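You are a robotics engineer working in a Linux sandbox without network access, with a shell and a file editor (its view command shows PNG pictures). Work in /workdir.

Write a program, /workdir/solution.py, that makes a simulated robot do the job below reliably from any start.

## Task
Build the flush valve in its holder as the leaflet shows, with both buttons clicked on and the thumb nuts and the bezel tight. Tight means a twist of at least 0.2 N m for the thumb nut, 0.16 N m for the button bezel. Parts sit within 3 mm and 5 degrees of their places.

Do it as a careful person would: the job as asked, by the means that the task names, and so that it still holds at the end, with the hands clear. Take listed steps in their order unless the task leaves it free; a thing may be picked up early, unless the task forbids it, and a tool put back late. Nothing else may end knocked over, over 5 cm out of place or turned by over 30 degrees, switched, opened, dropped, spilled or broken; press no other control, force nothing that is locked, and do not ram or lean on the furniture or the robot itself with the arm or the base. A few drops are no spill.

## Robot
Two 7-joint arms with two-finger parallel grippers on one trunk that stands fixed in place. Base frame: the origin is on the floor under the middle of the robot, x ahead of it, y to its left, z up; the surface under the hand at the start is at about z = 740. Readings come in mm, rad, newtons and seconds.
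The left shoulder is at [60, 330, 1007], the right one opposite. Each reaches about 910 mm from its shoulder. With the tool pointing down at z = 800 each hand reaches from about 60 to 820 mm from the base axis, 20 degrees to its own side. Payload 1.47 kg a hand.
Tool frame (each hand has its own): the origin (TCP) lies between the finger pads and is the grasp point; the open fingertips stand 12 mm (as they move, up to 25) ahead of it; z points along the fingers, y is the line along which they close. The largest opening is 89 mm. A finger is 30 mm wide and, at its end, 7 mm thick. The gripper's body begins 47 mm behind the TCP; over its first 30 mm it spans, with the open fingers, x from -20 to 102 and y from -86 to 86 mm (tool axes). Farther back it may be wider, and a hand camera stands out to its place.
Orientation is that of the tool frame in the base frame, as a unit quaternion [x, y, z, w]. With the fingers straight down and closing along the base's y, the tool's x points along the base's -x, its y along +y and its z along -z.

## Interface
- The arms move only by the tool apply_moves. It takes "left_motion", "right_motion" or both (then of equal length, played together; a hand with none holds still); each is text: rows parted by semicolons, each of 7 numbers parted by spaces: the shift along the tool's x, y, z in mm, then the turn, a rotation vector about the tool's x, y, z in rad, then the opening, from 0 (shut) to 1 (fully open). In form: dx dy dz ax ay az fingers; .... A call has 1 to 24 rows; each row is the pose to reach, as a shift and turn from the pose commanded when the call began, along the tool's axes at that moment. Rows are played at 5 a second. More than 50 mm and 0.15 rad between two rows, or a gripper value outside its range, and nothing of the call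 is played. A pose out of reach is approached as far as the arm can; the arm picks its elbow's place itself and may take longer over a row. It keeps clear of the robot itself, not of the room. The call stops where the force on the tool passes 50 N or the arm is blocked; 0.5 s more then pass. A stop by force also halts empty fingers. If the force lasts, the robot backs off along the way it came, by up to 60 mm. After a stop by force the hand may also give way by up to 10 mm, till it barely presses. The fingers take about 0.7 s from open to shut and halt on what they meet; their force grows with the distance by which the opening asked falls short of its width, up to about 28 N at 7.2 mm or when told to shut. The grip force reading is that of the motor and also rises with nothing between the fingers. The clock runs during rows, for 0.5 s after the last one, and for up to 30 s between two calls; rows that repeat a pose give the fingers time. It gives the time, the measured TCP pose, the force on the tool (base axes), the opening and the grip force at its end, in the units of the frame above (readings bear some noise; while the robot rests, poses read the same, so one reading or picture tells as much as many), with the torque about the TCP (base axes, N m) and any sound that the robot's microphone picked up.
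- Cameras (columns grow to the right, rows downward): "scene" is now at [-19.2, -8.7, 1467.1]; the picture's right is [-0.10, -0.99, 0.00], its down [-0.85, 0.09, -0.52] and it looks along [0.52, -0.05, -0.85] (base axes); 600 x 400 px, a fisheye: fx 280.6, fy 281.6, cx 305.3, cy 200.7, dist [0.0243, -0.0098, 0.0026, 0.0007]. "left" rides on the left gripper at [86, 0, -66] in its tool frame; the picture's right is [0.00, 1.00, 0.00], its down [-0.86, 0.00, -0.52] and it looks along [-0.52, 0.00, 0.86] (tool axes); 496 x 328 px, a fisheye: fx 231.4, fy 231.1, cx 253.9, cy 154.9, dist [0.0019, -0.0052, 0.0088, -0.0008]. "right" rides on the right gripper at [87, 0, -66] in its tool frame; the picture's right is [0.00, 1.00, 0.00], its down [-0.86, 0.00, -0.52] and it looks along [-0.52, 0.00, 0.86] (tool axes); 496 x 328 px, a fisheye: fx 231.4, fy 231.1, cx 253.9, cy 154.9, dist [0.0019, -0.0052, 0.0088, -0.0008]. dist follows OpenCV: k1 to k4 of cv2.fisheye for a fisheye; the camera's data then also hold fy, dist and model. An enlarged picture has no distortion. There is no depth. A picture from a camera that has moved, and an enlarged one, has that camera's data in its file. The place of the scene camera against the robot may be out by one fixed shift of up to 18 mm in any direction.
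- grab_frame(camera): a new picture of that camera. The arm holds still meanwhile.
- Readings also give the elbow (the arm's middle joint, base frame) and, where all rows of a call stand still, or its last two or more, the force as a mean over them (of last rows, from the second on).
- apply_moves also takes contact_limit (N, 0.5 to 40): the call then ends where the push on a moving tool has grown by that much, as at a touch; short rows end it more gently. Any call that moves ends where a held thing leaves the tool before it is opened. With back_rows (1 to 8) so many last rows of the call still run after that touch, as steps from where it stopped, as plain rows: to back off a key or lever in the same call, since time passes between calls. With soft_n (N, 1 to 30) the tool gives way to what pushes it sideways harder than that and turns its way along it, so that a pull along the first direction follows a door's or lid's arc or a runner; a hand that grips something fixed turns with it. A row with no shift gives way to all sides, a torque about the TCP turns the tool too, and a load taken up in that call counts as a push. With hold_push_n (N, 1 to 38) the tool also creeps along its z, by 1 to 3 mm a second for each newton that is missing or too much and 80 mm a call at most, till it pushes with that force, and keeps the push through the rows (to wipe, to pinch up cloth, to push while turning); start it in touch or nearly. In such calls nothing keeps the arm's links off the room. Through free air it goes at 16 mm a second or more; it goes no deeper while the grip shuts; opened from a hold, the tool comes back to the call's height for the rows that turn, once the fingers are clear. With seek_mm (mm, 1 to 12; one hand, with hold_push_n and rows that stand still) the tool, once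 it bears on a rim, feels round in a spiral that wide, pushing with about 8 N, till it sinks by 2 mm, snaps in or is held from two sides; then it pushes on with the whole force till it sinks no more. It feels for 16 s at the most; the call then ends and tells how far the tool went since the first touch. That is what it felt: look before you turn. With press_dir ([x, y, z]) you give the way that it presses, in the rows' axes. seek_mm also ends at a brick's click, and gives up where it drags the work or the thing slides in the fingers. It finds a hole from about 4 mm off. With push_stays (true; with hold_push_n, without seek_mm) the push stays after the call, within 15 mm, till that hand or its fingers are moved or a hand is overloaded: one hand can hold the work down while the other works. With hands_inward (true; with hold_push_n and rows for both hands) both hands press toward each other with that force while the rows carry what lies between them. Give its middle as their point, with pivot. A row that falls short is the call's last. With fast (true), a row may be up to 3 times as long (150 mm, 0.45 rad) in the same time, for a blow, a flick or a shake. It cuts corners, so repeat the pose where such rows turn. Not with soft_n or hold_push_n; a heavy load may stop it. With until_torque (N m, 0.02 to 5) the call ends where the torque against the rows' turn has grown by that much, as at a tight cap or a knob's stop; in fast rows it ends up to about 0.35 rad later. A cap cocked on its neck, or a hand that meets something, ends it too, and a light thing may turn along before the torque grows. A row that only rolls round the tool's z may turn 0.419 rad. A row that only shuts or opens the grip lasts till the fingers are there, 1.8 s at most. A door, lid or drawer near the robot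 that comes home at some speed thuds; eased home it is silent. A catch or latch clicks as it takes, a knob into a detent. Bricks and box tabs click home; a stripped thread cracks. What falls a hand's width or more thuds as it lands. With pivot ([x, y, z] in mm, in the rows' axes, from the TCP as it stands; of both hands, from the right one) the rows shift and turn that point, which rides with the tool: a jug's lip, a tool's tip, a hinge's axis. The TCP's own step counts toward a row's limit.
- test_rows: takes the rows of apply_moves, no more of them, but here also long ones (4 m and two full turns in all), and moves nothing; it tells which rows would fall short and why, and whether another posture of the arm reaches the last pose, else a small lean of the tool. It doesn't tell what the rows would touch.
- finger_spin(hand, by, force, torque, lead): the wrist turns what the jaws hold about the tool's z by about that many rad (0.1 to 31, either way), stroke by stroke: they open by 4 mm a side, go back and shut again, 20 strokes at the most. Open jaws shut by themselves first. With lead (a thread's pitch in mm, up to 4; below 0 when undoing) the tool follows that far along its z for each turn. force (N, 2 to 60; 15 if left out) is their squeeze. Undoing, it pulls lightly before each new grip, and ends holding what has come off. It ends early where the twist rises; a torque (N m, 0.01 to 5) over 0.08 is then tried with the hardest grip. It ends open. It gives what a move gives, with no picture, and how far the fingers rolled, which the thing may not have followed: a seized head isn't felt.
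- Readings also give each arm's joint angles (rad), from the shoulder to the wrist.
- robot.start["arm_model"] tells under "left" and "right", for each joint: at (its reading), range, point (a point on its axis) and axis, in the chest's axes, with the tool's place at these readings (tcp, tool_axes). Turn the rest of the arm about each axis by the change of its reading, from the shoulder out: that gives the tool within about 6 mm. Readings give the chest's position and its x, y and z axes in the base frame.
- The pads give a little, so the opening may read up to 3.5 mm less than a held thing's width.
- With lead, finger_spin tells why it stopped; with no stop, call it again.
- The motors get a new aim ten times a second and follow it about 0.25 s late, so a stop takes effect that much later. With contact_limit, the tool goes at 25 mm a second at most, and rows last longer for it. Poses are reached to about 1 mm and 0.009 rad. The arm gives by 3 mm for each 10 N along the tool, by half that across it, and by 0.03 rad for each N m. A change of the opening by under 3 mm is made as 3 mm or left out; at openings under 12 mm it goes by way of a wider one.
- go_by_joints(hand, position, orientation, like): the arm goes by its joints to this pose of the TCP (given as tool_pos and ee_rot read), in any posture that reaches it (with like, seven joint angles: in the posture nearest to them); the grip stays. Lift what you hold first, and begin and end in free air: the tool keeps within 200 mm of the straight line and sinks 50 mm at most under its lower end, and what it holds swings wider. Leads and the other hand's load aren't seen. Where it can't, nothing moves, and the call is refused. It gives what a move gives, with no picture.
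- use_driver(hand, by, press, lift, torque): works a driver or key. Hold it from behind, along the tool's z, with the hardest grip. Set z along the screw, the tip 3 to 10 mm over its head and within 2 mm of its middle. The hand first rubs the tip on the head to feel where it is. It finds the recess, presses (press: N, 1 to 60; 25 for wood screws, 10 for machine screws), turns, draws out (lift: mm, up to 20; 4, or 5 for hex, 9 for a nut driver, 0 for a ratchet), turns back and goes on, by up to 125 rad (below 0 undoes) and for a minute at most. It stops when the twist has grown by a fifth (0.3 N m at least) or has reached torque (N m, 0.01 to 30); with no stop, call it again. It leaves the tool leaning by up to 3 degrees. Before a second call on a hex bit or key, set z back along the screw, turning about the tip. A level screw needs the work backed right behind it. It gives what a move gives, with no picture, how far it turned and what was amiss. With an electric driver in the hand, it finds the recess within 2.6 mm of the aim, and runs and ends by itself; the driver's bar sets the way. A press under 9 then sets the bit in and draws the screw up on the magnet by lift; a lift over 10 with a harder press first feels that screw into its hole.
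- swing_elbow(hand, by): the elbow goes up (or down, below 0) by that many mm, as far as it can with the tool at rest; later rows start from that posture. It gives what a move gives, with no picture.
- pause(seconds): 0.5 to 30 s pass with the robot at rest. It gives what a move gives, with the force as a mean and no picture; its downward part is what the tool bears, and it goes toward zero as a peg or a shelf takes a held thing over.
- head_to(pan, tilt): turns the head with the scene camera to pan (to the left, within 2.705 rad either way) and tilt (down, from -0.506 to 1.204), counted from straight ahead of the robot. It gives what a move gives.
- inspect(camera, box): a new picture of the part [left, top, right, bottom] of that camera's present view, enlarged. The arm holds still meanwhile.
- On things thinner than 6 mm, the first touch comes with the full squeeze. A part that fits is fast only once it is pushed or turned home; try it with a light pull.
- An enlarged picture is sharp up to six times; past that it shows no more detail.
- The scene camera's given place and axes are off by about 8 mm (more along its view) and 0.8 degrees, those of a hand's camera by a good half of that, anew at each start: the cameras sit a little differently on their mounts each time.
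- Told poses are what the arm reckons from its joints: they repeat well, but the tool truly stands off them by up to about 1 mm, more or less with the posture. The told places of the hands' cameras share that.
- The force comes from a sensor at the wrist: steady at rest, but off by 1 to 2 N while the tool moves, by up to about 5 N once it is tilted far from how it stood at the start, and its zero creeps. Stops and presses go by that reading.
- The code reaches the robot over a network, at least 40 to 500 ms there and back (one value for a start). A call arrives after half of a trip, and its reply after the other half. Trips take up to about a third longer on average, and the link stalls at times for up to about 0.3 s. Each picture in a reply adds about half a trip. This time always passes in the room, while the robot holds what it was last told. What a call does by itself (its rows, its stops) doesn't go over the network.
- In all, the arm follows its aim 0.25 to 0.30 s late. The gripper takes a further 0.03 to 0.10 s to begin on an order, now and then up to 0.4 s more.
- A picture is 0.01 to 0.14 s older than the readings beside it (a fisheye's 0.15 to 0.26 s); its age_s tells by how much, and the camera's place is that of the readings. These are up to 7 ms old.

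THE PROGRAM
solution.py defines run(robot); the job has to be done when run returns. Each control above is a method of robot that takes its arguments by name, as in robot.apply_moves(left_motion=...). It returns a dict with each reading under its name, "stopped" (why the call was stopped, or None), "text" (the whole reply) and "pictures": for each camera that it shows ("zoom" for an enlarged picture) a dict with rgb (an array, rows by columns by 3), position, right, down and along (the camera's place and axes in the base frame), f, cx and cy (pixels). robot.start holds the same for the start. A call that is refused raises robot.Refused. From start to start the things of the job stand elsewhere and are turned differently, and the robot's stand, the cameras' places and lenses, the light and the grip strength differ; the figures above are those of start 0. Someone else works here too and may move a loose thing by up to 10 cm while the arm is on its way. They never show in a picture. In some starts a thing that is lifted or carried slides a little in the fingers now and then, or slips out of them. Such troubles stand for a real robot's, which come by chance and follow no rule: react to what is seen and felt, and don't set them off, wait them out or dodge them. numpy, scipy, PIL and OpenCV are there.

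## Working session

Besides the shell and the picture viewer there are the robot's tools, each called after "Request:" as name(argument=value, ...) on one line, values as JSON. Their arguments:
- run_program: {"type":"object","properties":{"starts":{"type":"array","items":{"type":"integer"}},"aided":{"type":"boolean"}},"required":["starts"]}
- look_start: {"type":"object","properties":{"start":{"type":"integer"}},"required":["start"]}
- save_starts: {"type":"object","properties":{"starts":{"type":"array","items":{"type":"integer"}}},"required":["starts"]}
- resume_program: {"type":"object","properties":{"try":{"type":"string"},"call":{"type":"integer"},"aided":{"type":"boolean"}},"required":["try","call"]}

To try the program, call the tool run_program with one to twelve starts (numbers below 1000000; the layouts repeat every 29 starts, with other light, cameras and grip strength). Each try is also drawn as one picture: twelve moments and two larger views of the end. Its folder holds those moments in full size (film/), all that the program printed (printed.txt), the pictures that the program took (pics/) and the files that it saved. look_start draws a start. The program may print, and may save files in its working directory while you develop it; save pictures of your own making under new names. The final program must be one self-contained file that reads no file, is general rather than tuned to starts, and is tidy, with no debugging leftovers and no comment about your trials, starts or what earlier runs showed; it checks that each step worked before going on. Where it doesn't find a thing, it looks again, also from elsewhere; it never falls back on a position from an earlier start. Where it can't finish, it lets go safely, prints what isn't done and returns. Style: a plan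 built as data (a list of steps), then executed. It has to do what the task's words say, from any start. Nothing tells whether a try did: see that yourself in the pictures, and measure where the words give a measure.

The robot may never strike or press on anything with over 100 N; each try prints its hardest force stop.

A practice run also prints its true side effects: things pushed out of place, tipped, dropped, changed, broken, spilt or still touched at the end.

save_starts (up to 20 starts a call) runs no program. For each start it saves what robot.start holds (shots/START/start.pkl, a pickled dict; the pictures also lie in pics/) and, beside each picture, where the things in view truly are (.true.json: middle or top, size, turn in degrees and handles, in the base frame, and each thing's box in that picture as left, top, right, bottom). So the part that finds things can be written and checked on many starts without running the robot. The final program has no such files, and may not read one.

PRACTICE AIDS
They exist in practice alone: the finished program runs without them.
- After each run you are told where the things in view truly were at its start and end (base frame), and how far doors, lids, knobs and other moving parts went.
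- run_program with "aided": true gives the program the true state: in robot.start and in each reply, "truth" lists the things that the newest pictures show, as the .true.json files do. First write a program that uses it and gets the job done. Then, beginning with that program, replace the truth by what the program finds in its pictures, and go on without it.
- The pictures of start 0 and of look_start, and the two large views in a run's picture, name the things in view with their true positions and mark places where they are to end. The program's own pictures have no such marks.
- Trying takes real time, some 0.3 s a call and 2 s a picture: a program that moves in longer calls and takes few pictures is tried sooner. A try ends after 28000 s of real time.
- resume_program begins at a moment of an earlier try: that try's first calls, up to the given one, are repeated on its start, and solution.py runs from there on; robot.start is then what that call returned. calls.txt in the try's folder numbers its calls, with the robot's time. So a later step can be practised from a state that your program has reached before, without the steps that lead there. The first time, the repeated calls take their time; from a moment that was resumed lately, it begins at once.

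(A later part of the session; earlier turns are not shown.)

```bash
cd /workdir; cat dev/src/50_arm* dev/src/60_table*
```

```text
# ---------------------------------------------------------------- the arms

WIDEST = 88.7
SPARE = 6.0
DOWN = turn(x=180)
AT_EASE = (0.2, -0.8, -0.3, 2.3, -0.2, 1.6, 0.3)  # joint angles (rad) with the elbow up and the wrist bent down


def tool_pose(point, heading, tilt=0.0):
    """The hand's camera is on the side of the heading; with a tilt, the fingers point that way too."""
    return shift(*point) @ turn(z=heading) @ turn(y=-tilt) @ DOWN


def heading_of(pose):
    _, _, z, w = Rotation.from_matrix((pose @ DOWN)[:3, :3]).as_quat()
    return 2 * np.degrees(np.arctan2(z, w))


def tilt_of(pose):
    return np.degrees(np.arctan2(pose[2, 0], -pose[2, 2]))


class Link:
    """Calls the robot, and keeps its newest readings and what it has heard."""

    def __init__(self, robot):
        self.robot, self.readings, self.sounds = robot, robot.start, []

    def call(self, control, **arguments):
        try:
            reply = getattr(self.robot, control)(**arguments)
        except self.robot.Refused as refusal:
            raise Trouble(f'{control} was refused: {refusal}') from refusal
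        if 'left_tool_pos' in reply:
            self.readings = reply
        self.sounds += [line for line in reply['text'].splitlines() if line.startswith('heard')]
        return reply


class Arm:
    def __init__(self, link, side):
        self.link, self.side, self.sign = link, side, 1 if side == 'left' else -1
        self.shoulder = np.array([60.0, 330.0 * self.sign, 1007.0])
        self.lens, self.model = link.readings['pictures'][side], link.readings['arm_model'][side]
        self.mount = inv(self.pose) @ camera_pose(self.lens)
        self.camera_error = np.eye(4)
        self.aim = self.pose  # the pose that the motors were told last
        self.asked = WIDEST
        self.load = None    # the part in the fingers, as a body in the tool's frame
        self.gripped = 0.0  # its width between them
        home = np.array([300.0, 400.0 * self.sign, 1100.0])
        self.home = tool_pose(home, self.bearing(home))

    @property
    def pose(self):
        pose = shift(*self.link.readings[self.side + '_tool_pos'])
        pose[:3, :3] = Rotation.from_quat(self.link.readings[self.side + '_ee_rot']).as_matrix()
        return pose

    @property
    def opening(self):
        return self.link.readings[self.side + '_grip_width']

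    @property
    def held(self):
        return self.load.moved(self.pose @ self.load.pose)

    @property
    def joints(self):
        return np.array(self.link.readings[self.side + '_joint angles'])

    @property
    def contorted(self):
        """Whether the shoulder or the wrist has turned over, which leaves it little range."""
        return (np.abs(self.joints - AT_EASE)[[0, 2, 4, 5]] > 1.6).any()

    def reckon(self, joints):
        """The tool's pose at these joint angles."""
        model, pose = self.model, shift(*self.link.readings['chest position'])
        for point, axis, change in zip(model['point'], np.array(model['axis']), np.degrees(joints - model['at'])):
            pose = pose @ shift(*point) @ turn(*change * axis) @ inv(shift(*point))
        tool = shift(*model['tcp'])
        tool[:3, :3] = np.transpose(model['tool_axes'])
        return pose @ tool

    def bearing(self, point):
        return np.degrees(np.arctan2(point[1] - self.shoulder[1], point[0] - self.shoulder[0]))

    def winding(self, pose):
        """How far the wrist is turned from its middle."""
        return wrap(heading_of(pose) - self.bearing(pose[:3, 3]))

    def wrist(self, pose):
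        """Where the forearm ends, a little beside the tool's axis."""
        axis = pose[:3, 2]
        top = pose[:3, 3] - 246.8 * axis
        way = self.shoulder - top
        return top + 76 * unit(way - (way @ axis) * axis)

    def spare(self, pose):
        """By how much the arm could be shorter and still reach the pose."""
        return 648.8 - norm(self.shoulder - self.wrist(pose))

    def drawn_in(self, pose):
        """The pose, brought as much nearer to the shoulder as it takes to reach it."""
        inward = shift(*3 * unit(self.shoulder[:2] - pose[:2, 3]))
        for _ in range(60):
            if self.spare(pose) > SPARE:
                break
            pose = inward @ pose
        return pose

    def skin(self, pose, opening):
        """Points on the hand and on the underside of the forearm."""
        wrist = self.wrist(pose)
        along = unit(self.shoulder - wrist)
        beside = unit(np.cross(along, [0, 0, 1]))
        forearm = [wrist + np.arange(-24, 250, 12)[:, None] * along + side * beside - [0, 0, under]
                   for side, under in ((-48, 28), (-24, 42), (0, 45), (24, 42), (48, 28))]
        return np.vstack([carry(pose, hand_skin(round(opening))), *forearm])

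    def way(self, goals, step=40.0, turn_step=7.0, start=None):
        """Poses at short steps from here through the goals; the wrist turns by way of its middle."""
        def spelled(pose, heading):
            return np.r_[pose[:3, 3], heading, untwist(turn(z=-heading) @ pose @ DOWN)[3:5]]

        start = self.pose if start is None else start
        joint = self.sign * np.degrees(self.joints[6])
        joint *= abs(wrap(heading_of(start) - heading_of(self.pose))) < 1
        last = spelled(start, self.bearing(start[:3, 3]) + joint + wrap(self.winding(start) - joint))
        poses = []
        for goal in goals:
            change = wrap(heading_of(goal) - last[3])
            heading = last[3] + change if abs(change) < 10 else self.bearing(goal[:3, 3]) + self.winding(goal)
            aim = spelled(goal, heading)
            count = int(max(norm(aim[:3] - last[:3]) / step, norm(aim[3:] - last[3:]) / turn_step)) + 1
            for x, y, z, heading, roll, pitch in np.linspace(last, aim, count + 1)[1:]:
                poses.append(shift(x, y, z) @ turn(z=heading) @ turn(roll, pitch) @ DOWN)
            last = aim
        return poses

    def rows(self, poses):
        back, rows, last = inv(self.aim), [], np.zeros(3)
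        for pose in poses:
            step = untwist(back @ pose)
            last = min((step[3:], step[3:] - 360 * unit(step[3:])), key=lambda turned: norm(turned - last))
            rows.append(' '.join(f'{value:.4f}' for value in (*step[:3], *np.radians(last), self.asked / WIDEST)))
        return {self.side + '_motion': '; '.join(rows)}

    def fault(self, goals):
        """What the robot has against the way through the goals, if anything."""
        poses = self.way(goals, step=300, turn_step=45)
        verdict = self.link.call('test_rows', **self.rows(poses))['text'] if len(poses) <= 24 else 'would fall short'
        return verdict if 'fall short' in verdict else ''

    def play(self, poses, **options):
        """Goes through the poses; returns False if something stopped it."""
        for first in range(0, len(poses), 22):
            batch = poses[first:first + 22]
            reply = self.link.call('apply_moves', **self.rows(batch), **options)
            # The joints stick a little, so after a short free move the reading corrects the aim only in part.
            miss = untwist(inv(batch[-1]) @ self.pose)
            short = norm(batch[-1][:3, 3] - self.aim[:3, 3]) < 45 and norm(miss) < 1.6
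            self.aim = batch[-1] @ twist(0.35 * miss) if short else self.pose
            if self.load and self.opening < self.gripped - 4.5:
                name, self.load = self.load.shape.name, None
                raise Slip(f'the {name} has slipped out of the fingers')
            if reply['stopped']:
                return False
            if norm(miss[:3]) > 25 and 'hold_push_n' not in options:
                raise Trouble(f'the {self.side} arm fell short of a pose')
        return True

    def go(self, *goals, step=40.0):
        for _ in range(2):
            if not self.play(self.way(goals, step)):
                raise Trouble(f'the {self.side} arm was stopped on its way')
            goals = goals[-1:]
            miss = untwist(inv(self.pose) @ goals[0])
            if norm(miss[:3]) < 6 and norm(miss[3:]) < 2.5:
                return
        raise Trouble(f'the {self.side} arm fell short of a pose')

    def untangle(self):
        for joints in np.linspace(self.joints, AT_EASE, 5)[1:]:
            pose = self.reckon(joints)
            self.link.call('go_by_joints', hand=self.side, position=pose[:3, 3].tolist(), like=joints.tolist(),
                           orientation=Rotation.from_matrix(pose[:3, :3]).as_quat().tolist())
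            self.aim = self.pose

    def feel(self, goal, force=6.0, step=2.5):
        """Goes slowly to the goal; returns False if it touched something first."""
        return self.play(self.way([goal], step), contact_limit=force)

    def press(self, force, rows=12, **options):
        self.play([self.aim] * rows, hold_push_n=force, **options)

    def seek(self, force):
        """Feels round for the way down."""
        self.press(force, rows=3, seek_mm=3, press_dir=(-self.pose[2, :3]).tolist())

    def shove(self, force):
        """Pushes along the fingers until nothing gives any more."""
        for _ in range(5):
            before = self.pose[2, 3]
            self.press(force, soft_n=2)
            if before - self.pose[2, 3] < 0.7:
                break
        self.ease()

    def ease(self):
        """Takes the push off the tool, so that it doesn't spring on when the fingers open."""
        self.press(1, rows=16, soft_n=2)

    def spin(self, lead, torque):
        """Screws what is between the fingers down by up to two turns; True if it stood the torque."""
        reply = self.link.call('finger_spin', hand=self.side, by=12.6, lead=lead, torque=torque)
        self.aim, self.asked = self.pose, self.opening
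        return 'torque asked' in (reply['stopped'] or '')

    def jaws(self, opening):
        self.asked = float(np.clip(opening, 0, WIDEST))
        self.play([self.aim])

    def view(self, point, radius):
        """An enlarged picture of what lies about a point."""
        self.link.call('pause', seconds=0.5)
        seen = carry(inv(self.pose @ self.mount), point)
        focal, centre = self.lens['f'], np.array([self.lens['cx'], self.lens['cy']])
        pixel = centre + focal * np.arctan2(norm(seen[:2]), seen[2]) * unit(seen[:2])
        size, half = np.array(self.lens['rgb'].shape[1::-1]), focal * np.arctan(radius / norm(seen))
        first, last = np.clip(pixel - half, 0, size), np.clip(pixel + half, 0, size)
        if (last - first < 20).any():
            raise Trouble(f'the {self.side} camera does not see the place')
        picture = self.link.call('inspect', camera=self.side, box=np.r_[first, last].tolist())['pictures']['zoom']
        return View(picture, self.camera_error, [Body(fingers(round(self.opening)), self.pose)])


# ---------------------------------------------------------------- what is on the table

CLEAR = 0.7  # the rating above which one view is proof enough


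class Table:
    """What is known of the things on the table, and of the room between them."""

    CELL = 10.0
    CENTRE, HALF_X, HALF_Y = (650, 0), 500, 750

    def __init__(self, needed):
        self.needed = needed  # how many things of each shape there are
        self.block = None
        self.built = {}       # for each step that is done, the part as it sits in the valve
        self.loose = []
        self.clutter = []     # the leaflet, the wall and whatever else stands behind the work
        self.cells = grid(self.CENTRE, self.HALF_X, self.HALF_Y, self.CELL)
        self.open = None      # the cells that are table top
        self.backdrop = None  # the view from which they were charted

    @property
    def frame(self):
        return self.block.pose

    def things(self, without=None):
        return [body for body in (self.block, *self.built.values(), *self.loose) if body is not without]

    def obstacles(self, without=None):
        return self.things(without) + self.clutter

    def of(self, shape):
        return [body for body in self.loose if body.shape is shape]

    def missing(self, shape):
        return self.needed[shape] - sum(body.shape is shape for body in (*self.loose, *self.built.values()))

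    def next_for(self, step):
        """The part to use for a step: near its place, and surely what it seems."""
        goal = self.frame @ step.place
        return min(self.of(step.shape), key=lambda body: apart(body.pose, goal) - 100 * body.rating, default=None)

    def swap(self, old, *new):
        self.loose = [body for body in self.loose if body is not old] + list(new)

    def settle(self, step, sunk=False):
        """Notes a part as on its seat."""
        self.built[step] = step.body(raised(self.frame, -step.sinks if sunk else 0))

    def chart(self, view, smallest):
        """Maps the table top. Whatever is not known, and larger than `smallest`, counts as a tall obstacle."""
        self.backdrop, pixels = view, view.project(self.cells)
        plain = view.coloured('table') | (view.outreach(self.things()) < FAR)
        strange = ~(view.inside(pixels) & view.sample(plain, pixels))
        strange = np.uint8(strange).reshape(int(2 * self.HALF_Y / self.CELL) + 1, -1)
        strange = cv2.morphologyEx(strange, cv2.MORPH_CLOSE, np.ones((3, 3)))
        self.open = cv2.morphologyEx(strange, cv2.MORPH_OPEN, np.ones((int(smallest / self.CELL) | 1,) * 2)) == 0
        cells = self.cells[~self.open.ravel() & (self.cells[:, 0] > self.block.origin[0] + 110)]
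        self.clutter = []
        for y in range(-650, 650, 50):
            behind = cells[(cells[:, 1] >= y) & (cells[:, 1] <= y + 50), 0]
            if len(behind):
                screen = Prism(box(behind.min() - 5, behind.min() + 400, y, y + 50), 0, 270)
                self.clutter.append(Body(Shape('clutter', [screen]), shift(z=TABLE)))

    def on_top(self, places, border):
        """Those of the places that are on the table top and at least `border` inside its open part."""
        inside = cv2.distanceTransform(np.pad(np.uint8(self.open), 1), cv2.DIST_L2, 5)[1:-1, 1:-1] * self.CELL
        cell = np.rint((places[:, :2] - self.cells[0, :2]) / self.CELL).astype(int)
        column, row = np.clip(cell, 0, np.array(inside.shape[::-1]) - 1).T
        return places[inside[row, column] > border]

    def slots(self):
        """Where the rods stand in their rack."""
        return [carry(rack.pose, [0, SLOT_Y * end, 4]) for rack in self.of(RACK) for end in ENDS]

    def look_for(self, view, shape, count, others, fallen=False, least=0.42):
        """Up to `count` things of a shape that the view shows besides the others, the surest first."""
        places = self.on_top(grid(self.CENTRE, self.HALF_X, self.HALF_Y, 4 if shape is BRIDGE else 3), 15)
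        if shape.colour == 'chrome':
            places = on_bare_top(view, shape, near_colour(view, view.coloured(shape.colour), shape, places), others)
        found = [] if shape is ROD else find(view, shape, places, others, count, least=least)
        for slot in self.slots() if shape is ROD else ():
            found += find(view, ROD, grid(slot, 2, 2, 1, slot[2]), others + found, 1, [(0, 0)], least - 0.1)
        if fallen and not shape.period:
            found += find(view, shape, places, others, count, attitudes_of(shape, True), least)
        return sorted(found, key=lambda body: -body.rating)[:count]

    def gather(self, view, fallen=False, least=0.42):
        """Adds the things that are missing and show in the view."""
        for family in FAMILIES:
            found = [body for shape in family if self.missing(shape) > 0
                     for body in self.look_for(view, shape, self.missing(shape) + len(family) // 3,
                                               self.things(), fallen, least)]
            for body in sorted(found, key=lambda body: -body.rating):
                if self.missing(body.shape) > 0 and not any(overlap(body, other) for other in self.loose):
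                    self.loose.append(body)

    def strays(self, view, shape):
        """The pixels that have a shape's colour and that no known part accounts for; less surely on the grey base."""
        mask = view.coloured(shape.colour).copy()
        for colour in {body.shape.colour for body in self.things()} - {''}:
            covered = view.outreach([body for body in self.things() if body.shape.colour == colour]) < FAR
            mask &= cv2.dilate(np.uint8(covered), np.ones((5, 5))) * view.coloured(colour) == 0
        return mask * np.where(view.outreach([Body(BASE, self.frame)]) < FAR, 0.4, 1.0)

    def clues(self, overview, shape):
        """Places at which the head sees stray colour of a shape, above all where it showed none before."""
        changed = norm(overview.tints - self.backdrop.tints, axis=-1) > 0.25
        places = self.on_top(self.cells, 0) + [0, 0, 15]
        return peaks(places, overview.density(self.strays(overview, shape) * (0.1 + changed), places, shape.size),
                     3, 90, 0.02)

    def examine(self, views, shape, place):
        """Adds a missing part, however it lies, if several views show it about a place."""
        middles = levels(self.on_top(grid(place, 120, 120, 6), 0)[:, :2], TABLE + np.arange(5, 200, 6))
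        masks = [self.strays(view, shape) for view in views]
        amounts = np.mean([view.density(mask == 1, middles, shape.size) ** 0.5 for view, mask in zip(views, masks)], 0)
        found = [find_perched(views, masks, shape, middle, self.things())
                 for middle in peaks(middles, amounts, 4, 0.7 * shape.size, 0.15)]
        self.loose += sorted((body for body in found if body.rating > 0.52), key=lambda body: -body.rating)[:1]

    def spot(self, view, body, within, least=0.45, faith=0.12):
        """The thing as the view shows it near its known place, if it does; `faith` is that it has stayed as it was."""
        others, (yaw, tilt) = self.things(body), attitude(body.pose)
        turns = body.shape.period or 10 < abs(tilt) < 170
        attitudes = [(yaw, tilt)] + (attitudes_of(body.shape, True) if turns else
                                     [(yaw, 180 - abs(tilt))] * (180 in body.shape.rests))
        places = grid(body.middle, within, within, max(1, within / 7), body.bounds[0][2])
        found = find(view, body.shape, places, others, 1, attitudes, least)
        stayed = fit(view, body, (3, 3, 0, 0, 0, 5 if turns else 0), others)
        stayed.rating = view.support(stayed, others)
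        if stayed.rating > least + 0.15:
            found.append(stayed)
        return max(found, key=lambda seen: merit(view, seen, others) * (1 + faith * alike(seen, body)), default=None)

    def refresh(self, view, wanted=None):
        """Brings up to date the things in a view; gives the wanted one anew, or None if it isn't there."""
        result = None
        for body in [body for family in FAMILIES for shape in family for body in self.of(shape)]:
            if body is not wanted and not in_plain_view(view, body, self.things(body)):
                continue
            near = self.spot(view, body, 14)
            found = [near] if near else self.look_for(view, body.shape, 1, self.things(body), True, CLEAR)
            if body is wanted:
                self.swap(body, *found)
                result = found[0] if found else None
            elif found and found[0].rating > CLEAR:
                self.swap(body, *found)
        self.gather(view, True, CLEAR)
        return result

    def free_spots(self, part, count=6):
        """Roomy places near the holder to put a part down on, the best first."""
        wish = np.array([self.block.origin[0] - 110, 0.4 * self.block.origin[1]])
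        places = self.on_top(grid(wish, 250, 350, 25), 55)
        others = self.obstacles(part)
        worth = [clearance(place[None], others, 90) - 0.12 * norm(place[:2] - wish) for place in places]
        return peaks(places, np.array(worth), count, 70)
```

```bash
cd /workdir; cat dev/src/70_planner* dev/src/90_plan*
```

```text
# ---------------------------------------------------------------- choosing grips and ways

GAP = 7.0  # between each open finger and the part


@dataclass
class Grip:
    arm: Arm
    part: Body
    tool: np.ndarray
    width: float
    opening: float = WIDEST
    cost: float = 0.0


@dataclass
class Move:
    grip: Grip
    release: np.ndarray  # the tool's pose at which the part is let go
    goal: np.ndarray     # the part's pose then
    opening: float
    cost: float
    rise: float          # how far above that pose the straight way down begins
    final: bool


def handiest(grips, count=80):
    return sorted(grips, key=lambda grip: grip.cost)[:count]


class Planner:
    """Chooses, for the table as it is now, where the hands take a part and where they put it."""

    def __init__(self, arms, table, part, thorough=False, setbacks=(), fumbles=()):
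        self.arms, self.table, self.part, self.thorough = arms, table, part, thorough
        self.setbacks = setbacks  # the arms and tilts with which this step has already failed
        self.fumbles = fumbles    # the grips that did not take hold
        self.obstacles = table.obstacles(part)
        self.known = {}

    def awkwardness(self, arm, tool, width):
        """A cost for gripping or letting go at a pose, and how wide to open there; None if it won't do."""
        key = (arm.side, round(width), *np.rint(tool[:3].ravel() * ((100, 100, 100, 5) * 3)).astype(int))
            self.known[key] = None
            tilt, winding = tilt_of(tool), abs(arm.winding(tool))
            spare = min(arm.spare(tool), arm.spare(raised(tool, 50)))
            # A steeply tilted hand is turned aside, or the wrist would be straight and might turn over.
            least, most = 55 * (tilt > 50 and not self.thorough), 140 if abs(tilt) < 20 else 95
            if -35 < tilt < 65 and least <= winding < most and SPARE < spare < 430:
                for opening, price in ((width + 2 * GAP, 0.0), (width + 7, 1.5)):
                    skin = np.vstack([arm.skin(tool, opening), carry(tool, fingers(round(width)).skin)])
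                    room = clearance(skin, self.obstacles, 14)
                    if room > 1.8 and skin[:, 2].min() > TABLE + 1:
                        cost = (abs(tilt) / 15 + (winding / 100) ** 2 + max(0, 25 - spare) / 10
                                + (14 - room) ** 2 / 40 + price)
                        self.known[key] = cost, opening
                        break

    def fumbled(self, arm, tool):
        return any(grip.arm is arm and norm(untwist(inv(grip.tool) @ tool)) < 14 for grip in self.fumbles)

    def pinches(self, part, height):
        """The headings in which the fingers can close on a part, each with its middle, its width and a cost.

        A part is held most steadily across its flat sides.
        """
        hold, (yaw, tilt) = part.hold, attitude(part.pose)
        skews = {90: 0, 0: 4}
        if not hold.sided or abs(tilt) > 170 and not part.shape.period:
            skews = dict.fromkeys(range(0, 180, 15), 0)
        elif self.thorough and part.upright:
            skews.update({-10: 6, 10: 6, -20: 7, 20: 7})
        for (skew, cost), turned in product(skews.items(), (0, 180)):
            middle, closing = carry(part.pose, [hold.x, hold.y, height]), turn(z=yaw + skew)[:3, 1]
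            extent, lengthwise = (part.corners - middle) @ closing, abs(closing @ part.pose[:3, 2])
            if hold.sided and not 0.2 < lengthwise < 0.96:
                yield yaw + skew + turned, middle + (extent.max() + extent.min()) / 2 * closing, np.ptp(extent), cost
            elif lengthwise < 0.1:
                yield yaw + skew + turned, middle, hold.width, cost

    def grips(self, part, low=None, steepest=60):
        hold, low = part.hold, low or part.hold.low
        inset = (part.shape.height - low) / 2
        tilts, nudges = (0, 15, 30, 45, 60, -20), [(0, 0)]
        if self.thorough and part is self.part:
            tilts, nudges = range(-30, 61, 5), [(0, 0), (-8, 0), (8, 0), (0, 0.3 * np.ptp(part.corners[:, 2]))]
        tilts = [tilt for tilt in tilts if abs(tilt) <= steepest]
        for end in (part, part.reversed()) if part.shape.reversible and abs(part.pose[2, 2]) < 0.3 else [part]:
            for pinch, tilt, (slide, lift) in product(self.pinches(end, low + inset), tilts, nudges):
                heading, middle, width, cost = pinch
                tool = tool_pose(middle, heading, tilt) @ shift(tilt / 15 + slide, 0, inset - tip_of(width))
                if hold.floor:
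                    tool = raised(tool, max(0, hold.floor + 2 - fingertips(inv(end.pose) @ tool, width)))
                tool = raised(tool, max(0, part.bounds[0][2] + 2 + lift - fingertips(tool, width - hold.gives)))
                if part.clearance(carry(tool, WRIST.skin[WRIST.skin[:, 2] > -90])) < 3:
                    continue
                for arm in self.arms:
                    rated = not self.fumbled(arm, tool) and self.awkwardness(arm, tool, width)
                    if rated:
                        yield Grip(arm, end, tool, width, rated[1], rated[0] + cost + (tilt < 0) + bool(slide or lift))

    def moves(self, part, grips, goal, step=None):
        """The ways to bring a part to a pose with one of the grips, the handiest first."""
        stands = abs(attitude(goal)[1]) < 5
        goals = [goal @ turn(z=yaw) for yaw in (range(0, 360, 15) if stands and not part.shape.period else (0,))]
        rise = step.entry + 10 - step.seat - step.drop if step else 25
        moves = []
        for grip in grips:
            arm, relative = grip.arm, inv(grip.part.pose) @ grip.tool
            tilt = tilt_of(goal @ relative)
            if abs((goal @ relative)[2, 1]) > 0.1 or step and step.square and abs(tilt) > 5:
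                continue
            doubt = 2 * sum(arm is failed and abs(tilt - failed_tilt) < 8 for failed, failed_tilt in self.setbacks)
            for pose in goals:
                release = pose @ relative
                swing = abs(arm.winding(release) - arm.winding(grip.tool))
                rated = (arm.spare(raised(release, rise)) > SPARE and (swing < 70 or tilt_of(grip.tool) < 50)
                         and self.awkwardness(arm, release, grip.width))
                if rated:
                    cost = grip.cost + rated[0] + doubt + swing / 200
                    moves.append(Move(grip, release, pose, rated[1], cost, rise, bool(step)))
        return sorted(moves, key=lambda move: move.cost)

    @cached_property
    def spots(self):
        return self.table.free_spots(self.part)

    def stops(self, tilt, yaw, turned=False):
        """Poses in which the part could be put down."""
        shape = self.part.shape
        tilt = shape.rest_near(tilt)
        if shape is ROD and not tilt:
            yield from (Body(ROD, shift(*slot)) for slot in self.table.slots()
                        if all(norm(slot - rod.origin) > 10 for rod in self.table.of(ROD)))
            return
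        for by in (0, 30, -30, 60, -60, 90, -90, 120, -120, 150, -150, 180) if shape.period or tilt % 180 or turned else (0,):
            for spot in self.spots:
                stop = Body(shape, shift(*spot) @ shape.resting(yaw + by, tilt))
                if clearance(carry(stop.pose, shape.skin), self.obstacles) > 20:
                    yield stop

    def routes(self, part, step, stops, dearest=np.inf):
        """The first moves of ways to fit the part that put it down so many times in between.

        For a part that is upside down, the way ends where it lies on its side.
        """
        tilt, shape = attitude(part.pose)[1], part.shape
        capsized = abs(tilt) > 170
        if stops == 0 and part.upright:
            grips = handiest(self.grips(part, step.low, 0 if step.square else 45))
            yield from self.moves(part, grips, raised(self.table.frame @ step.place, step.drop), step)[::4]
        if stops == 0 and not capsized:
            return
        grips = handiest(self.grips(part), 200 if capsized else 80)
        stood_up = stops == 1 and not capsized
        lean = shape.lean * (stood_up and not part.upright)
        rest = (0, step.yaw) if stood_up else (tilt if stops else 115, 0)
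        for stop in self.stops(*rest, turned=lean) if grips else ():
            goal = shift(*stop.origin) @ shape.resting(attitude(stop.pose)[0], lean) if lean else stop.pose
            moves = self.moves(part, grips, raised(goal, 1.0))
            if moves and (stops == 0 or any(onward.cost < dearest
                                            for onward in islice(self.routes(stop, step, stops - 1), 1))):
                yield from moves[:2]

    def options(self, step):
        """Moves towards fitting the part; a stop on the table is preferred to a very awkward direct move."""
        direct = list(islice(self.routes(self.part, step, 0), 10))
        if direct and self.part.upright and direct[0].cost > 9:
            yield from islice(self.routes(self.part, step, 1, direct[0].cost - 3), 6)
        yield from direct
        for stops in (1, 2):
            yield from islice(self.routes(self.part, step, stops), 10)

    def shunts(self, grips=None):
        """Moves that only take the part to a roomy place."""
        grips = grips or handiest(self.grips(self.part))
        yaw, tilt = attitude(self.part.pose)
        for stop in self.stops(tilt, yaw) if grips else ():
            yield from self.moves(self.part, grips, raised(stop.pose, 1.0))[:2]


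def flight(arm, start, end, obstacles, opening, load=None):
    """Waypoints up, across and down, at the least height that keeps well clear of everything."""
    best, most = None, -np.inf
    lowest = min(start[2, 3], end[2, 3])
    for pull in (0, 120):
        for height in (lowest, *np.arange(lowest + 15, 1080, 15)):
            first, last = (arm.drawn_in(raised(pose, max(0, height - pose[2, 3]))) for pose in (start, end))
            corners = [first, last]
            if pull:
                corners[1:1] = [shift(*pull * unit(arm.shoulder[:2] - pose[:2, 3])) @ pose for pose in corners]
            room = 22.0
            for pose in arm.way(corners[1:], 25, 12, start=first):
                points = arm.skin(pose, opening)
                if load:
                    points = np.vstack([points, carry(pose @ load.pose, load.shape.skin)])
                room = clearance(points, obstacles, room)
                if room < most:
                    break
            if room > most + 1:
                best, most = corners, room
            if most > 21:
                return best
    if most < 3:
        raise Trouble(f'the {arm.side} arm has no clear way')
    return best


def outlooks(arm, point, height, obstacles, winding=0):
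    """Poses at about a height from which the hand's camera sees a point, the handiest first."""
    options = []
    for turned, tilt, back, higher in product(range(-120, 121, 30), (0, 15, 30, 45), range(0, 201, 50), (0, 90)):
        place = np.r_[point[:2] + back * unit(arm.shoulder[:2] - point[:2]), height + higher]
        pose = tool_pose(place, arm.bearing(place) + turned, tilt)
        seen = unit(carry(inv(pose @ arm.mount), point))
        if SPARE < arm.spare(pose) < 430 and abs(seen[0]) < 0.4 and -0.33 < seen[1] < 0.2:
            options.append((abs(turned - winding) / 30 + tilt / 25 + back / 100 + higher / 20, pose))
    for _, pose in sorted(options, key=lambda option: option[0]):
        if clearance(arm.skin(pose, WIDEST), obstacles) > 22:
            yield pose


# ---------------------------------------------------------------- the steps

@dataclass(frozen=True)
class Survey:
    name: str

    def do(self, job):
        overview = job.overview()
        job.find_holder(overview)
        job.survey(overview)


@dataclass(frozen=True)
class MakeRoom:
    """Moves aside, while that can still be done, the parts that the growing valve would hem in."""
    name: str
    fits: tuple

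    def hemmed_in(self, job):
        future = copy(job.table)
        future.built = dict(future.built)
        for step in self.fits:
            part = future.next_for(step)
            if part and not any(Planner(job.arms, future, part).grips(part)):
                yield part
            future.swap(part)
            future.settle(step)

    def do(self, job):
        for _ in range(4):
            if not any(map(job.shunt, self.hemmed_in(job))):
                break


@dataclass(frozen=True)
class Fit:
    """Puts a part on its host. Heights are those of the part's underside above the table."""
    name: str
    shape: Shape
    host: 'Fit' = None    # the step that put in place what it goes onto
    y: float = 0.0
    entry: float = 0.0    # where it first meets what is already built
    guided: float = 0.0   # below this, it can only slide on to its seat
    seat: float = 0.0     # where it comes to rest
    sinks: float = 0.0    # how much further it goes when it is clicked or screwed home
    drop: float = 1.5     # how far above its seat it is let go
    yaw: float = 0.0
    low: float = None     # how far down the fingers reach, if less far than usual
    square: bool = False  # whether the hand has to be upright
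    push: float = 0.0     # the force that a push fit takes

    @property
    def place(self):
        return shift(0, self.y, self.seat) @ turn(z=self.yaw)

    def body(self, frame):
        return Body(self.shape, frame @ self.place)

    def do(self, job):
        excess = job.check_seat(self) if self in job.table.built else None
        if excess is None:
            excess = job.check_seat(self, self.bring(job))
        if excess is not None and excess > SEATED:
            excess = job.push_down(self, self.push or 15)
        if excess is None or excess > SEATED:
            raise Trouble(f'the {self.shape.name} is not on its seat')
        job.table.settle(self)

    def bring(self, job):
        for _ in range(6):
            move = job.fetch(self)
            if not move.final:
                job.put_down(move)
                continue
            arm = move.grip.arm
            try:
                self.insert(job, move)
            finally:
                # Even a part that slipped from the fingers may have fallen onto its seat.
                if arm.load is None:
                    job.table.settle(self)
            job.leave(arm, self)
            return arm
        raise Trouble(f'the {self.shape.name} cannot be brought within reach')

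    def line_up(self, job, arm, height):
        """Measures the held part against its host, and brings it right over it."""
        mouth = carry(job.table.frame, [0, self.y, self.entry])
        held = arm.held
        view = arm.view((held.middle + mouth) / 2, max(held.ball[1] + 25, 0.9 * norm(held.middle - mouth), 75))
        if not job.weigh_up(arm, view):
            raise Trouble(f'the {self.shape.name} does not sit in the fingers as it should')
        frame = job.sight(view, self.host, mouth, arm.held)
        goal = shift(*carry(frame, [0, self.y, self.entry])[:2], TABLE + height) @ turn(z=attitude(frame)[0] + self.yaw)
        tool = job.tool_for(arm, goal)
        arm.go(raised(tool, 2))
        arm.go(tool)
        return goal

    def insert(self, job, move):
        arm = move.grip.arm
        job.travel(arm, arm.drawn_in(raised(move.release, move.rise + 25)))
        self.line_up(job, arm, self.entry + 5)
        job.link.sounds.clear()
        for _ in range(4):
            if self.slide_on(arm, self.line_up(job, arm, self.entry + 3)):
                break
            arm.go(raised(arm.pose, TABLE + self.entry + 8 - arm.held.origin[2]), step=8)
        else:
            raise Trouble(f'the {self.shape.name} does not go on')
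        job.let_go(arm, move.opening)

    def slide_on(self, arm, goal):
        """Lowers the part from just over its host; True if it gets far enough to be let go."""
        def lower(over):
            end = np.r_[over[:2], TABLE + self.seat + self.drop]
            return arm.feel(shift(*end - carry(arm.aim, arm.load.origin)) @ arm.aim, force=5, step=2)

        def is_guided():
            return arm.held.origin[2] < TABLE + self.guided

        through = lower(goal[:3, 3])
        for _ in range(2):
            if not through and not is_guided():
                arm.seek(self.push or 8)
                if not self.push:
                    arm.ease()
                    through = lower(arm.held.origin)
        if not through and self.push:
            arm.shove(self.push)
        return through or is_guided()


@dataclass(frozen=True)
class Click:
    """Presses a button home with the shut fingertips."""
    name: str
    fit: Fit

    def do(self, job):
        if self.fit not in job.table.built:
            self.fit.do(job)
        excess = job.push_down(self.fit, 38)
        if excess is None or excess > SEATED or 'snap' not in ' '.join(job.link.sounds):
            raise Trouble(f'the {self.fit.shape.name} has not clicked')
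        job.table.settle(self.fit, sunk=True)


@dataclass(frozen=True)
class Tighten:
    """Screws a part down until it has twice stood the torque (N m)."""
    name: str
    fit: Fit
    lead: float
    torque: float

    def do(self, job):
        step, hold = self.fit, self.fit.shape.hold
        if step not in job.table.built:
            step.do(job)
        height = step.seat - step.sinks + max(hold.low, 4) + tip_of(hold.width)
        arm, tool = job.hover(step, height, hold.width + 8, range(0, 360, 30))
        if not arm.feel(tool):
            raise Trouble(f'the fingers touched something beside the {step.shape.name}')
        firm = 0
        for _ in range(int(step.sinks / self.lead / 2) + 4):
            arm.go(shift(*tool[:3, 3] - arm.pose[:3, 3]) @ arm.pose)
            firm = firm + 1 if arm.spin(self.lead, self.torque) else 0
            if firm == 2:
                break
        job.leave(arm, step)
        excess = job.check_seat(step, arm)
        if firm == 2 and excess is not None and excess > SEATED - step.sinks:
            excess = job.push_down(step, 5)
        if firm < 2 or excess is None or excess > SEATED - step.sinks:
            raise Trouble(f'the {step.shape.name} is not tight on its seat')
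        job.table.settle(step, sunk=True)


@dataclass(frozen=True)
class StandBack:
    name: str

    def do(self, job):
        job.recover()
        for arm in job.arms:
            job.park(arm)


FOOTING = Fit('the base, which is in the holder', BASE)


def make_plan():
    """The leaflet's steps. The holder's +y end is the one that the valve's axis is nearer to."""
    tube = Fit('put the overflow tube on the seal', TUBE, FOOTING, VALVE_Y, 88, 53, 46)
    bridge = Fit('put the bridge on the columns', BRIDGE, FOOTING, 0, 160.5, 141, 136)
    nuts = [Fit('put a thumb nut on its column', NUT, bridge, COLUMN_Y * end, 160.5, 156.5, 152.5, sinks=7.5)
            for end in ENDS]
    buttons = [Fit('put the large button on its rod', LARGE_BUTTON, bridge, VALVE_Y - ROD_Y, 186, 180, 168,
                   sinks=1, drop=8.5, yaw=-90, square=True),
               Fit('put the small button on its rod', SMALL_BUTTON, bridge, VALVE_Y + ROD_Y, 191, 180, 168,
                   sinks=1, drop=9.5, yaw=90, low=16, square=True)]
    bezel = Fit('put the bezel over the buttons', BEZEL, bridge, VALVE_Y, 191, 165, 161, sinks=6)
    steps = [
        Fit('push the seal onto its seat', SEAL, FOOTING, VALVE_Y, 88, 82, 42, drop=0.0, square=True, push=36),
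        tube,
        Fit('put the large float on the tube', LARGE_FLOAT, tube, VALVE_Y, 144, 139.5, 52, drop=12, low=15),
        Fit('put the first collar on the tube', COLLAR, tube, VALVE_Y, 144, 139.5, 78),
        Fit('put the small float on the tube', SMALL_FLOAT, tube, VALVE_Y, 144, 139.5, 93),
        Fit('put the second collar on the tube', COLLAR, tube, VALVE_Y, 144, 139.5, 115),
        *(Fit('put a spacer on its column', SPACER, FOOTING, COLUMN_Y * end, 160.5, 100, 36) for end in ENDS),
        bridge,
        *(step for nut in nuts for step in (nut, Tighten('tighten the thumb nut', nut, lead=1.25, torque=0.3))),
        *(Fit('put a push rod into the bridge', ROD, bridge, VALVE_Y + ROD_Y * end, 167, 160, 148) for end in ENDS),
        *(step for button in buttons for step in (button, Click('click the button on', button))),
        bezel, Tighten('tighten the bezel', bezel, lead=2.0, torque=0.25),
    ]
    fits = tuple(step for step in steps if isinstance(step, Fit))
    return [Survey('find the holder and the parts'), MakeRoom('make room about the holder', fits), *steps]


def carry_out(job, step):
    """Does a step, and tries again until it is done or the same thing keeps going wrong."""
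    job.setbacks, job.fumbles = [], []
    troubles = Counter()
    while max(troubles.values(), default=0) < 4 and troubles.total() < 10:
        try:
            if troubles:
                job.recover()
            return step.do(job)
        except Trouble as trouble:
            print(f'{step.name}: {trouble}')
            troubles[str(trouble)] += 0.5 if isinstance(trouble, Slip) else 1
    raise GiveUp(f'too much went wrong in trying to {step.name}')


def run(robot):
    plan = make_plan()
    job = Job(robot, Counter([RACK] + [step.shape for step in plan if isinstance(step, Fit)]))
    for steps in (plan, [StandBack('let go and take the hands clear')]):
        try:
            while steps:
                carry_out(job, steps[0])
                print('done:', steps.pop(0).name)
        except GiveUp as reason:
            print(f'stopped: {reason}')
            print('not done:', '; '.join(step.name for step in steps))
```

```bash
cd /workdir; cat dev/src/80_job*
```

```text
# ---------------------------------------------------------------- doing

SEATED = 3.5  # how far off its seat a part may seem to be


class Job:
    """The robot at its table: looking, taking hold and putting down."""

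    def __init__(self, robot, needed):
        self.link = Link(robot)
        self.arms = [Arm(self.link, side) for side in ('left', 'right')]
        self.table = Table(needed)
        self.head_error = np.eye(4)
        self.setbacks, self.fumbles = [], []

    def make_way(self, arm):
        for other in self.arms:
            if other is not arm:
                self.park(other)

    def can_reach(self, arm, goals):
        fault = arm.fault(goals)
        if 'other arm' in fault:
            self.make_way(arm)
            fault = arm.fault(goals)
        if fault and arm.contorted and not arm.load:
            self.park(arm)
            fault = arm.fault(goals)
        return not fault

    def travel(self, arm, goal, opening=None):
        """Takes an arm to a pose by a clear way, once the other arm has made room."""
        if goal is not arm.home:
            self.make_way(arm)
        widest = arm.opening if opening is None else max(opening, arm.opening)
        obstacles = self.table.obstacles() if self.table.block else []
        corners = flight(arm, arm.pose, goal, obstacles, widest, arm.load)
        if norm(corners[0][:3, 3] - arm.pose[:3, 3]) > 3:
            arm.go(corners[0])
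        arm.asked = arm.asked if opening is None else opening
        arm.go(*corners[1:], corners[-1], goal)

    def park(self, arm):
        try:
            if norm(arm.pose[:3, 3] - arm.home[:3, 3]) > 20:
                self.travel(arm, arm.home)
        finally:
            if arm.contorted and arm.pose[2, 3] > TABLE + 300:
                arm.untangle()

    def overview(self):
        """A sharp picture of the whole table from the head."""
        for arm in self.arms:
            self.park(arm)
        self.link.call('head_to', pan=0.0, tilt=0.92)
        self.link.call('pause', seconds=0.5)
        tiles = [self.link.call('inspect', camera='scene', box=[u, v, u + 144, v + 116])['pictures']['zoom']
                 for u in (100, 233, 366) for v in (90, 195)]
        return View(mosaic(tiles), self.head_error)

    def bring_camera(self, point, height=985.0, arms=None, winding=0):
        """Takes the handiest arm to where its camera sees a point; gives that arm."""
        for arm in arms or sorted(self.arms, key=lambda arm: norm(arm.shoulder - point)):
            for pose in islice(outlooks(arm, point, height, self.table.obstacles(), winding), 6):
                if self.can_reach(arm, [pose]):
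                    self.travel(arm, pose, WIDEST)
                    return arm
        raise Trouble('no hand can look at the place')

    def look_at(self, point, radius, **where):
        return self.bring_camera(point, **where).view(point, radius)

    def set_holder(self, pose):
        self.table.block = Body(BLOCK, pose)
        self.table.built[FOOTING] = Body(BASE, pose)

    def find_holder(self, overview):
        """Finds the holder, and with it how the hands' cameras sit on their mounts."""
        found = find(overview, HOLDER, grid((580, 0), 330, 400, 5), least=0.2)
        if not found:
            raise Trouble('the holder is not to be seen')
        holder = found[0]
        self.set_holder(holder.pose)
        self.table.chart(overview, 95)
        for arm in sorted(self.arms, key=lambda arm: -norm(arm.shoulder - holder.origin)):
            views = [self.look_at(holder.origin + [0, 0, 50], 145, arms=[arm], winding=winding)
                     for winding in (-90, 0, 90)]
            for _ in range(2):
                error, holder = calibrate(views, holder, (30, 30, 0.5, 0.05, 0.05, 3), (5, 5, 6, 0.6, 0.6, 0.6))
                holder = holder.moved(max(
                    (holder.pose, holder.pose @ turn(z=180)),
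                    key=lambda pose: sum(view.support(Body(SEAT, pose)) for view in views)))
            arm.camera_error = error
            self.set_holder(shift(*holder.origin[:2], TABLE) @ turn(z=attitude(holder.pose)[0]))
        self.head_error = calibrate([overview], holder, np.zeros(6), (12, 12, 15, 0.9, 0.9, 0.9))[0]

    def survey(self, overview):
        self.table.chart(overview, 95)
        self.table.gather(overview)
        self.table.gather(overview)
        self.table.chart(overview, 50)

    def haunts(self, shape, near):
        """Where a missing part may be: about its last place, where the head sees a sign of it, or anywhere."""
        yield from near
        yield from self.table.clues(self.overview(), shape)
        yield from (rack.middle for rack in self.table.of(RACK) if shape is ROD)
        yield self.table.block.origin + [0, 0, 80]
        for y, x in product((0, 230, -230, 460, -460), (-110, 130)):
            yield from self.table.on_top(self.table.block.origin + [[x, y, 0]], 0)

    def search(self, shape, near=()):
        """Looks for a missing part; where one view doesn't show it clearly, two more are taken from the sides."""
        table = self.table
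        for place in self.haunts(shape, near):
            views = []
            for winding in (0, 75, -75):
                with suppress(Trouble):
                    views.append(self.look_at(place, 170, winding=winding))
                    table.refresh(views[-1])
                if not table.missing(shape):
                    return
            if len(views) > 1:
                table.examine(views, shape, place)
            if not table.missing(shape):
                return
        if not table.of(shape):
            raise GiveUp(f'the {shape.name} is nowhere to be seen')

    def choose(self, part, step=None):
        """The handiest move for a step, or else out of the way, that the robot itself finds no fault with."""
        for thorough in (False, True):
            planner = Planner(self.arms, self.table, part, thorough, self.setbacks, self.fumbles)
            for move in planner.options(step) if step else islice(planner.shunts(), 12):
                arm, pick, release = move.grip.arm, move.grip.tool, move.release
                over_pick, over_release = (arm.drawn_in(raised(pose, 140)) for pose in (pick, release))
                if self.can_reach(arm, [over_pick, pick, over_pick, over_release, raised(release, move.rise), release]):
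                    return move
        return None

    def approach(self, part, step=None):
        """Brings a hand over a part; gives the part as seen from there, or None if it is somewhere else."""
        move = self.choose(part, step)
        if move and tilt_of(move.grip.tool) < 40:
            arm = move.grip.arm
            self.travel(arm, arm.drawn_in(raised(move.grip.tool, 120)), WIDEST)
        else:
            arm = self.bring_camera(part.middle, TABLE + 150, move and [move.grip.arm])
        seen = self.table.refresh(arm.view(part.middle, 150), part)
        if seen and seen.shape.telltale:
            rough, seen = seen, self.look_closely(arm, seen) or seen
            self.table.swap(rough, seen)
        return seen if seen and norm(seen.middle - part.middle) < 25 else None

    def look_closely(self, arm, part, faith=0.12):
        return self.table.spot(arm.view(part.middle, 1.2 * part.ball[1] + 15), part, 7, 0.35, faith)

    def fetch(self, step):
        """Takes up a part for a step; gives the move that was chosen for it."""
        table, last_seen = self.table, [grip.part.middle for grip in self.fumbles[-1:]]
        for _ in range(6):
            if table.missing(step.shape):
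                self.search(step.shape, last_seen)
            part = table.next_for(step)
            last_seen = [part.middle]
            part = self.approach(part, step)
            move = part and self.choose(part, step)
            if move:
                self.take(part, move.grip)
                return move
            if part:
                beside = [other for other in table.loose if other.shape.hold and 0 < apart(other.pose, part.pose) < 150]
                if not any(map(self.shunt, sorted(beside, key=lambda other: apart(other.pose, part.pose)))):
                    raise Trouble(f'no hand has a way to take the {part.shape.name}')
        raise Trouble(f'the {step.shape.name} is not found where it seemed to be')

    def shunt(self, part):
        """Moves a part to a roomy place; False if no hand can."""
        if part not in self.table.loose or not self.choose(part):
            return False
        part = self.approach(part)
        move = part and self.choose(part)
        if move:
            self.take(part, move.grip)
            self.put_down(move)
        return True

    def close_in(self, grip):
        """Brings the open fingers about a part, looking again on the way; gives the part as last seen."""
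        part, arm = grip.part, grip.arm
        relative = inv(part.pose) @ grip.tool
        above = part.bounds[1][2] + 12 - fingertips(grip.tool, grip.opening)
        arm.go(raised(grip.tool, above))
        for height in (above, 0):
            if height == 0 and not arm.feel(part.pose @ relative, step=4):
                raise Trouble(f'the fingers touched something beside the {part.shape.name}')
            seen = self.look_closely(arm, part, faith=0.15 + abs(tilt_of(grip.tool)) / 150)
            if seen is None or norm(untwist(inv(part.pose) @ seen.pose)[3:]) > 12:
                raise Trouble(f'the {part.shape.name} does not lie as it seemed to')
            part = seen
            arm.go(raised(part.pose @ relative, height))
        return part

    def take(self, part, grip):
        """Grips a part and lifts it. If that fails, the part counts as missing until it is seen anew."""
        arm, width = grip.arm, grip.width - part.hold.gives
        above = part.bounds[1][2] + 47 - fingertips(grip.tool, grip.opening)
        self.travel(arm, arm.drawn_in(raised(grip.tool, above)), grip.opening)
        self.table.swap(part)
        self.fumbles.append(grip)
        part = self.close_in(grip)
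        arm.jaws(width - 8)
        if not -4 < arm.opening - width < 2.5:
            arm.jaws(grip.opening)
            raise Trouble(f'the fingers did not close on the {part.shape.name} as they should')
        self.fumbles.pop()
        arm.load, arm.gripped = part.moved(inv(arm.pose) @ part.pose), width
        arm.go(raised(arm.pose, 8), step=4)
        arm.go(raised(arm.pose, 40), step=20)

    @staticmethod
    def weigh_up(arm, view):
        """Measures how the part sits in the fingers; False if it isn't seen there."""
        held = follow(view, arm.held, arm.pose, ())
        if held.rating > 0.4:
            arm.load = held.moved(inv(arm.pose) @ held.pose)
        return held.rating > 0.4

    @staticmethod
    def tool_for(arm, goal):
        """The tool's pose that puts the held part at a pose; a round part keeps its present turn."""
        if not arm.load.shape.period and abs(attitude(goal)[1]) < 45:
            goal = goal @ turn(z=wrap(heading_of(arm.held.pose @ DOWN) - heading_of(goal @ DOWN)))
        return goal @ inv(arm.load.pose)

    def let_go(self, arm, opening):
        part, arm.load = arm.held, None
        arm.jaws(opening)
        return part

    def put_down(self, move):
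        """Puts the held part down on the table."""
        arm, goal = move.grip.arm, move.goal
        self.travel(arm, arm.drawn_in(raised(goal @ inv(arm.load.pose), 70)))
        self.weigh_up(arm, arm.view(arm.held.middle, 1.2 * arm.held.ball[1] + 20))
        tool = self.tool_for(arm, goal)
        if arm.feel(raised(tool, move.rise), step=5):
            arm.feel(raised(tool, -1.0), force=4, step=1.5)
        part = self.let_go(arm, move.opening)
        yaw, tilt = attitude(goal)
        resting = part.shape.resting(yaw, part.shape.rest_near(tilt))
        self.table.loose.append(part.moved(shift(*part.middle[:2], part.moved(goal).bounds[0][2] - 1) @ resting))
        arm.go(raised(arm.pose, 50), step=20)

    def recover(self):
        """After trouble: the hands rise, and a part still held goes back on the table."""
        for arm in self.arms:
            if apart(arm.pose, arm.home) > 20:
                self.setbacks.append((arm, tilt_of(arm.pose)))
            if arm.load is None and arm.opening > arm.asked + 2:
                arm.jaws(arm.opening + 2 * GAP)
            lowest = (arm.held.corners if arm.load else arm.skin(arm.pose, arm.opening))[:, 2].min()
            if lowest < TABLE + 195:
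                arm.play(arm.way([arm.drawn_in(raised(arm.pose, min(TABLE + 200 - lowest, 130)))], 15))
            if arm.load:
                self.set_aside(arm)

    def set_aside(self, arm):
        grip = Grip(arm, arm.held, arm.pose, arm.gripped + arm.held.hold.gives)
        for move in islice(Planner([arm], self.table, grip.part).shunts([grip]), 20):
            if self.can_reach(arm, [move.release]):
                return self.put_down(move)
        spot = min(self.table.free_spots(None), key=lambda spot: norm(spot - arm.shoulder))
        self.travel(arm, tool_pose(spot + [0, 0, 150], arm.bearing(spot)))
        arm.feel(raised(arm.pose, -125))
        self.let_go(arm, arm.opening + 2 * GAP)
        arm.go(raised(arm.pose, 100), step=20)

    def sight(self, view, host, point, held):
        """The valve's frame as a part of it implies it, measured most closely about a point."""
        table = self.table
        expected, others = host.body(table.frame), [*table.things(table.built[host]), held]
        slack = (1.2, 1.2, 0.6, 0.3, 0.3, 0 if host.shape is TUBE else 0.6)
        tried = [fit(view, expected, slack, others, shift(*point), REACHES[first:]) for first in (1, 0)]
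        seen = max(tried, key=lambda body: view.support(body, others))
        return seen.pose @ inv(host.place) if view.support(seen, others) > 0.5 else table.frame

    def check_seat(self, step, arm=None):
        """Gives how far a part stands above its seat, or None if it isn't there.

        The arm looks from where it is; if that doesn't show the part, a hand looks from elsewhere.
        """
        table = self.table
        expected, others = step.body(table.frame), table.things(table.built.get(step))
        radius = expected.ball[1] + 40
        for winding in (None, -60, 60)[arm is None:]:
            view = (arm.view(expected.middle, radius) if winding is None else
                    self.look_at(expected.middle, radius, height=expected.bounds[1][2] + 85, winding=winding))
            seen = find_on_guide(view, expected, others, (0, -step.sinks), step.entry - step.seat)
            if seen.rating > (0.68 if step.shape.colour == 'chrome' else 0.5):
                table.built[step] = seen
                return seen.origin[2] - expected.origin[2]
        table.built.pop(step, None)
        return None

    def hover(self, step, tool_height, opening, headings):
        """Brings the handiest hand upright over a part of the valve; gives the arm and its working pose."""
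        part = self.table.built[step]
        options = [(arm, tool_pose((*part.middle[:2], TABLE + tool_height), heading))
                   for arm in self.arms for heading in headings]
        options = [(abs(arm.winding(tool)) / 30 - min(arm.spare(tool), 40) / 4 + apart(arm.pose, tool) / 200, arm, tool)
                   for arm, tool in options if arm.spare(tool) > 2 and abs(arm.winding(tool)) < 140
                   and clearance(arm.skin(tool, opening), self.table.obstacles(part)) > -1]
        for _, arm, tool in sorted(options, key=lambda option: option[0])[:6]:
            over = raised(tool, max(TABLE + step.entry, part.bounds[1][2]) + 15 - fingertips(tool, opening))
            if self.can_reach(arm, [over, tool]):
                self.travel(arm, over, opening)
                if self.check_seat(step, arm) is None:
                    raise Trouble(f'the {part.shape.name} is not where it was put')
                centring = shift(*(self.table.built[step].middle - part.middle)[:2])
                self.travel(arm, centring @ over, opening)
                return arm, centring @ tool
        raise Trouble(f'no hand reaches the {part.shape.name} upright')

    @staticmethod
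    def leave(arm, step):
        """Lifts the open fingers clear of a part of the valve."""
        clear = TABLE + max(step.seat + step.shape.height, step.entry) + 15
        arm.go(raised(arm.pose, max(clear - fingertips(arm.pose, arm.opening), 25)), step=15)

    def push_down(self, step, force):
        """Pushes a part of the valve down with the fingertips; gives how far above its seat they then feel it."""
        hold, top = step.shape.hold, step.seat + step.shape.height
        headings = attitude(self.table.frame)[0] + step.yaw + np.arange(0, 360, 30)
        arm, tool = self.hover(step, top + tip_of(hold.straddle), hold.straddle or 40,
                               headings[3::6] if hold.sided else headings)
        arm.jaws(hold.straddle)
        if not arm.feel(raised(tool, -step.sinks - 4), force=3):
            arm.shove(force)
        felt = fingertips(arm.pose, hold.straddle) - TABLE - top
        self.leave(arm, step)
        arm.jaws(hold.straddle or 40)
        return felt if self.check_seat(step, arm) is not None else None
```

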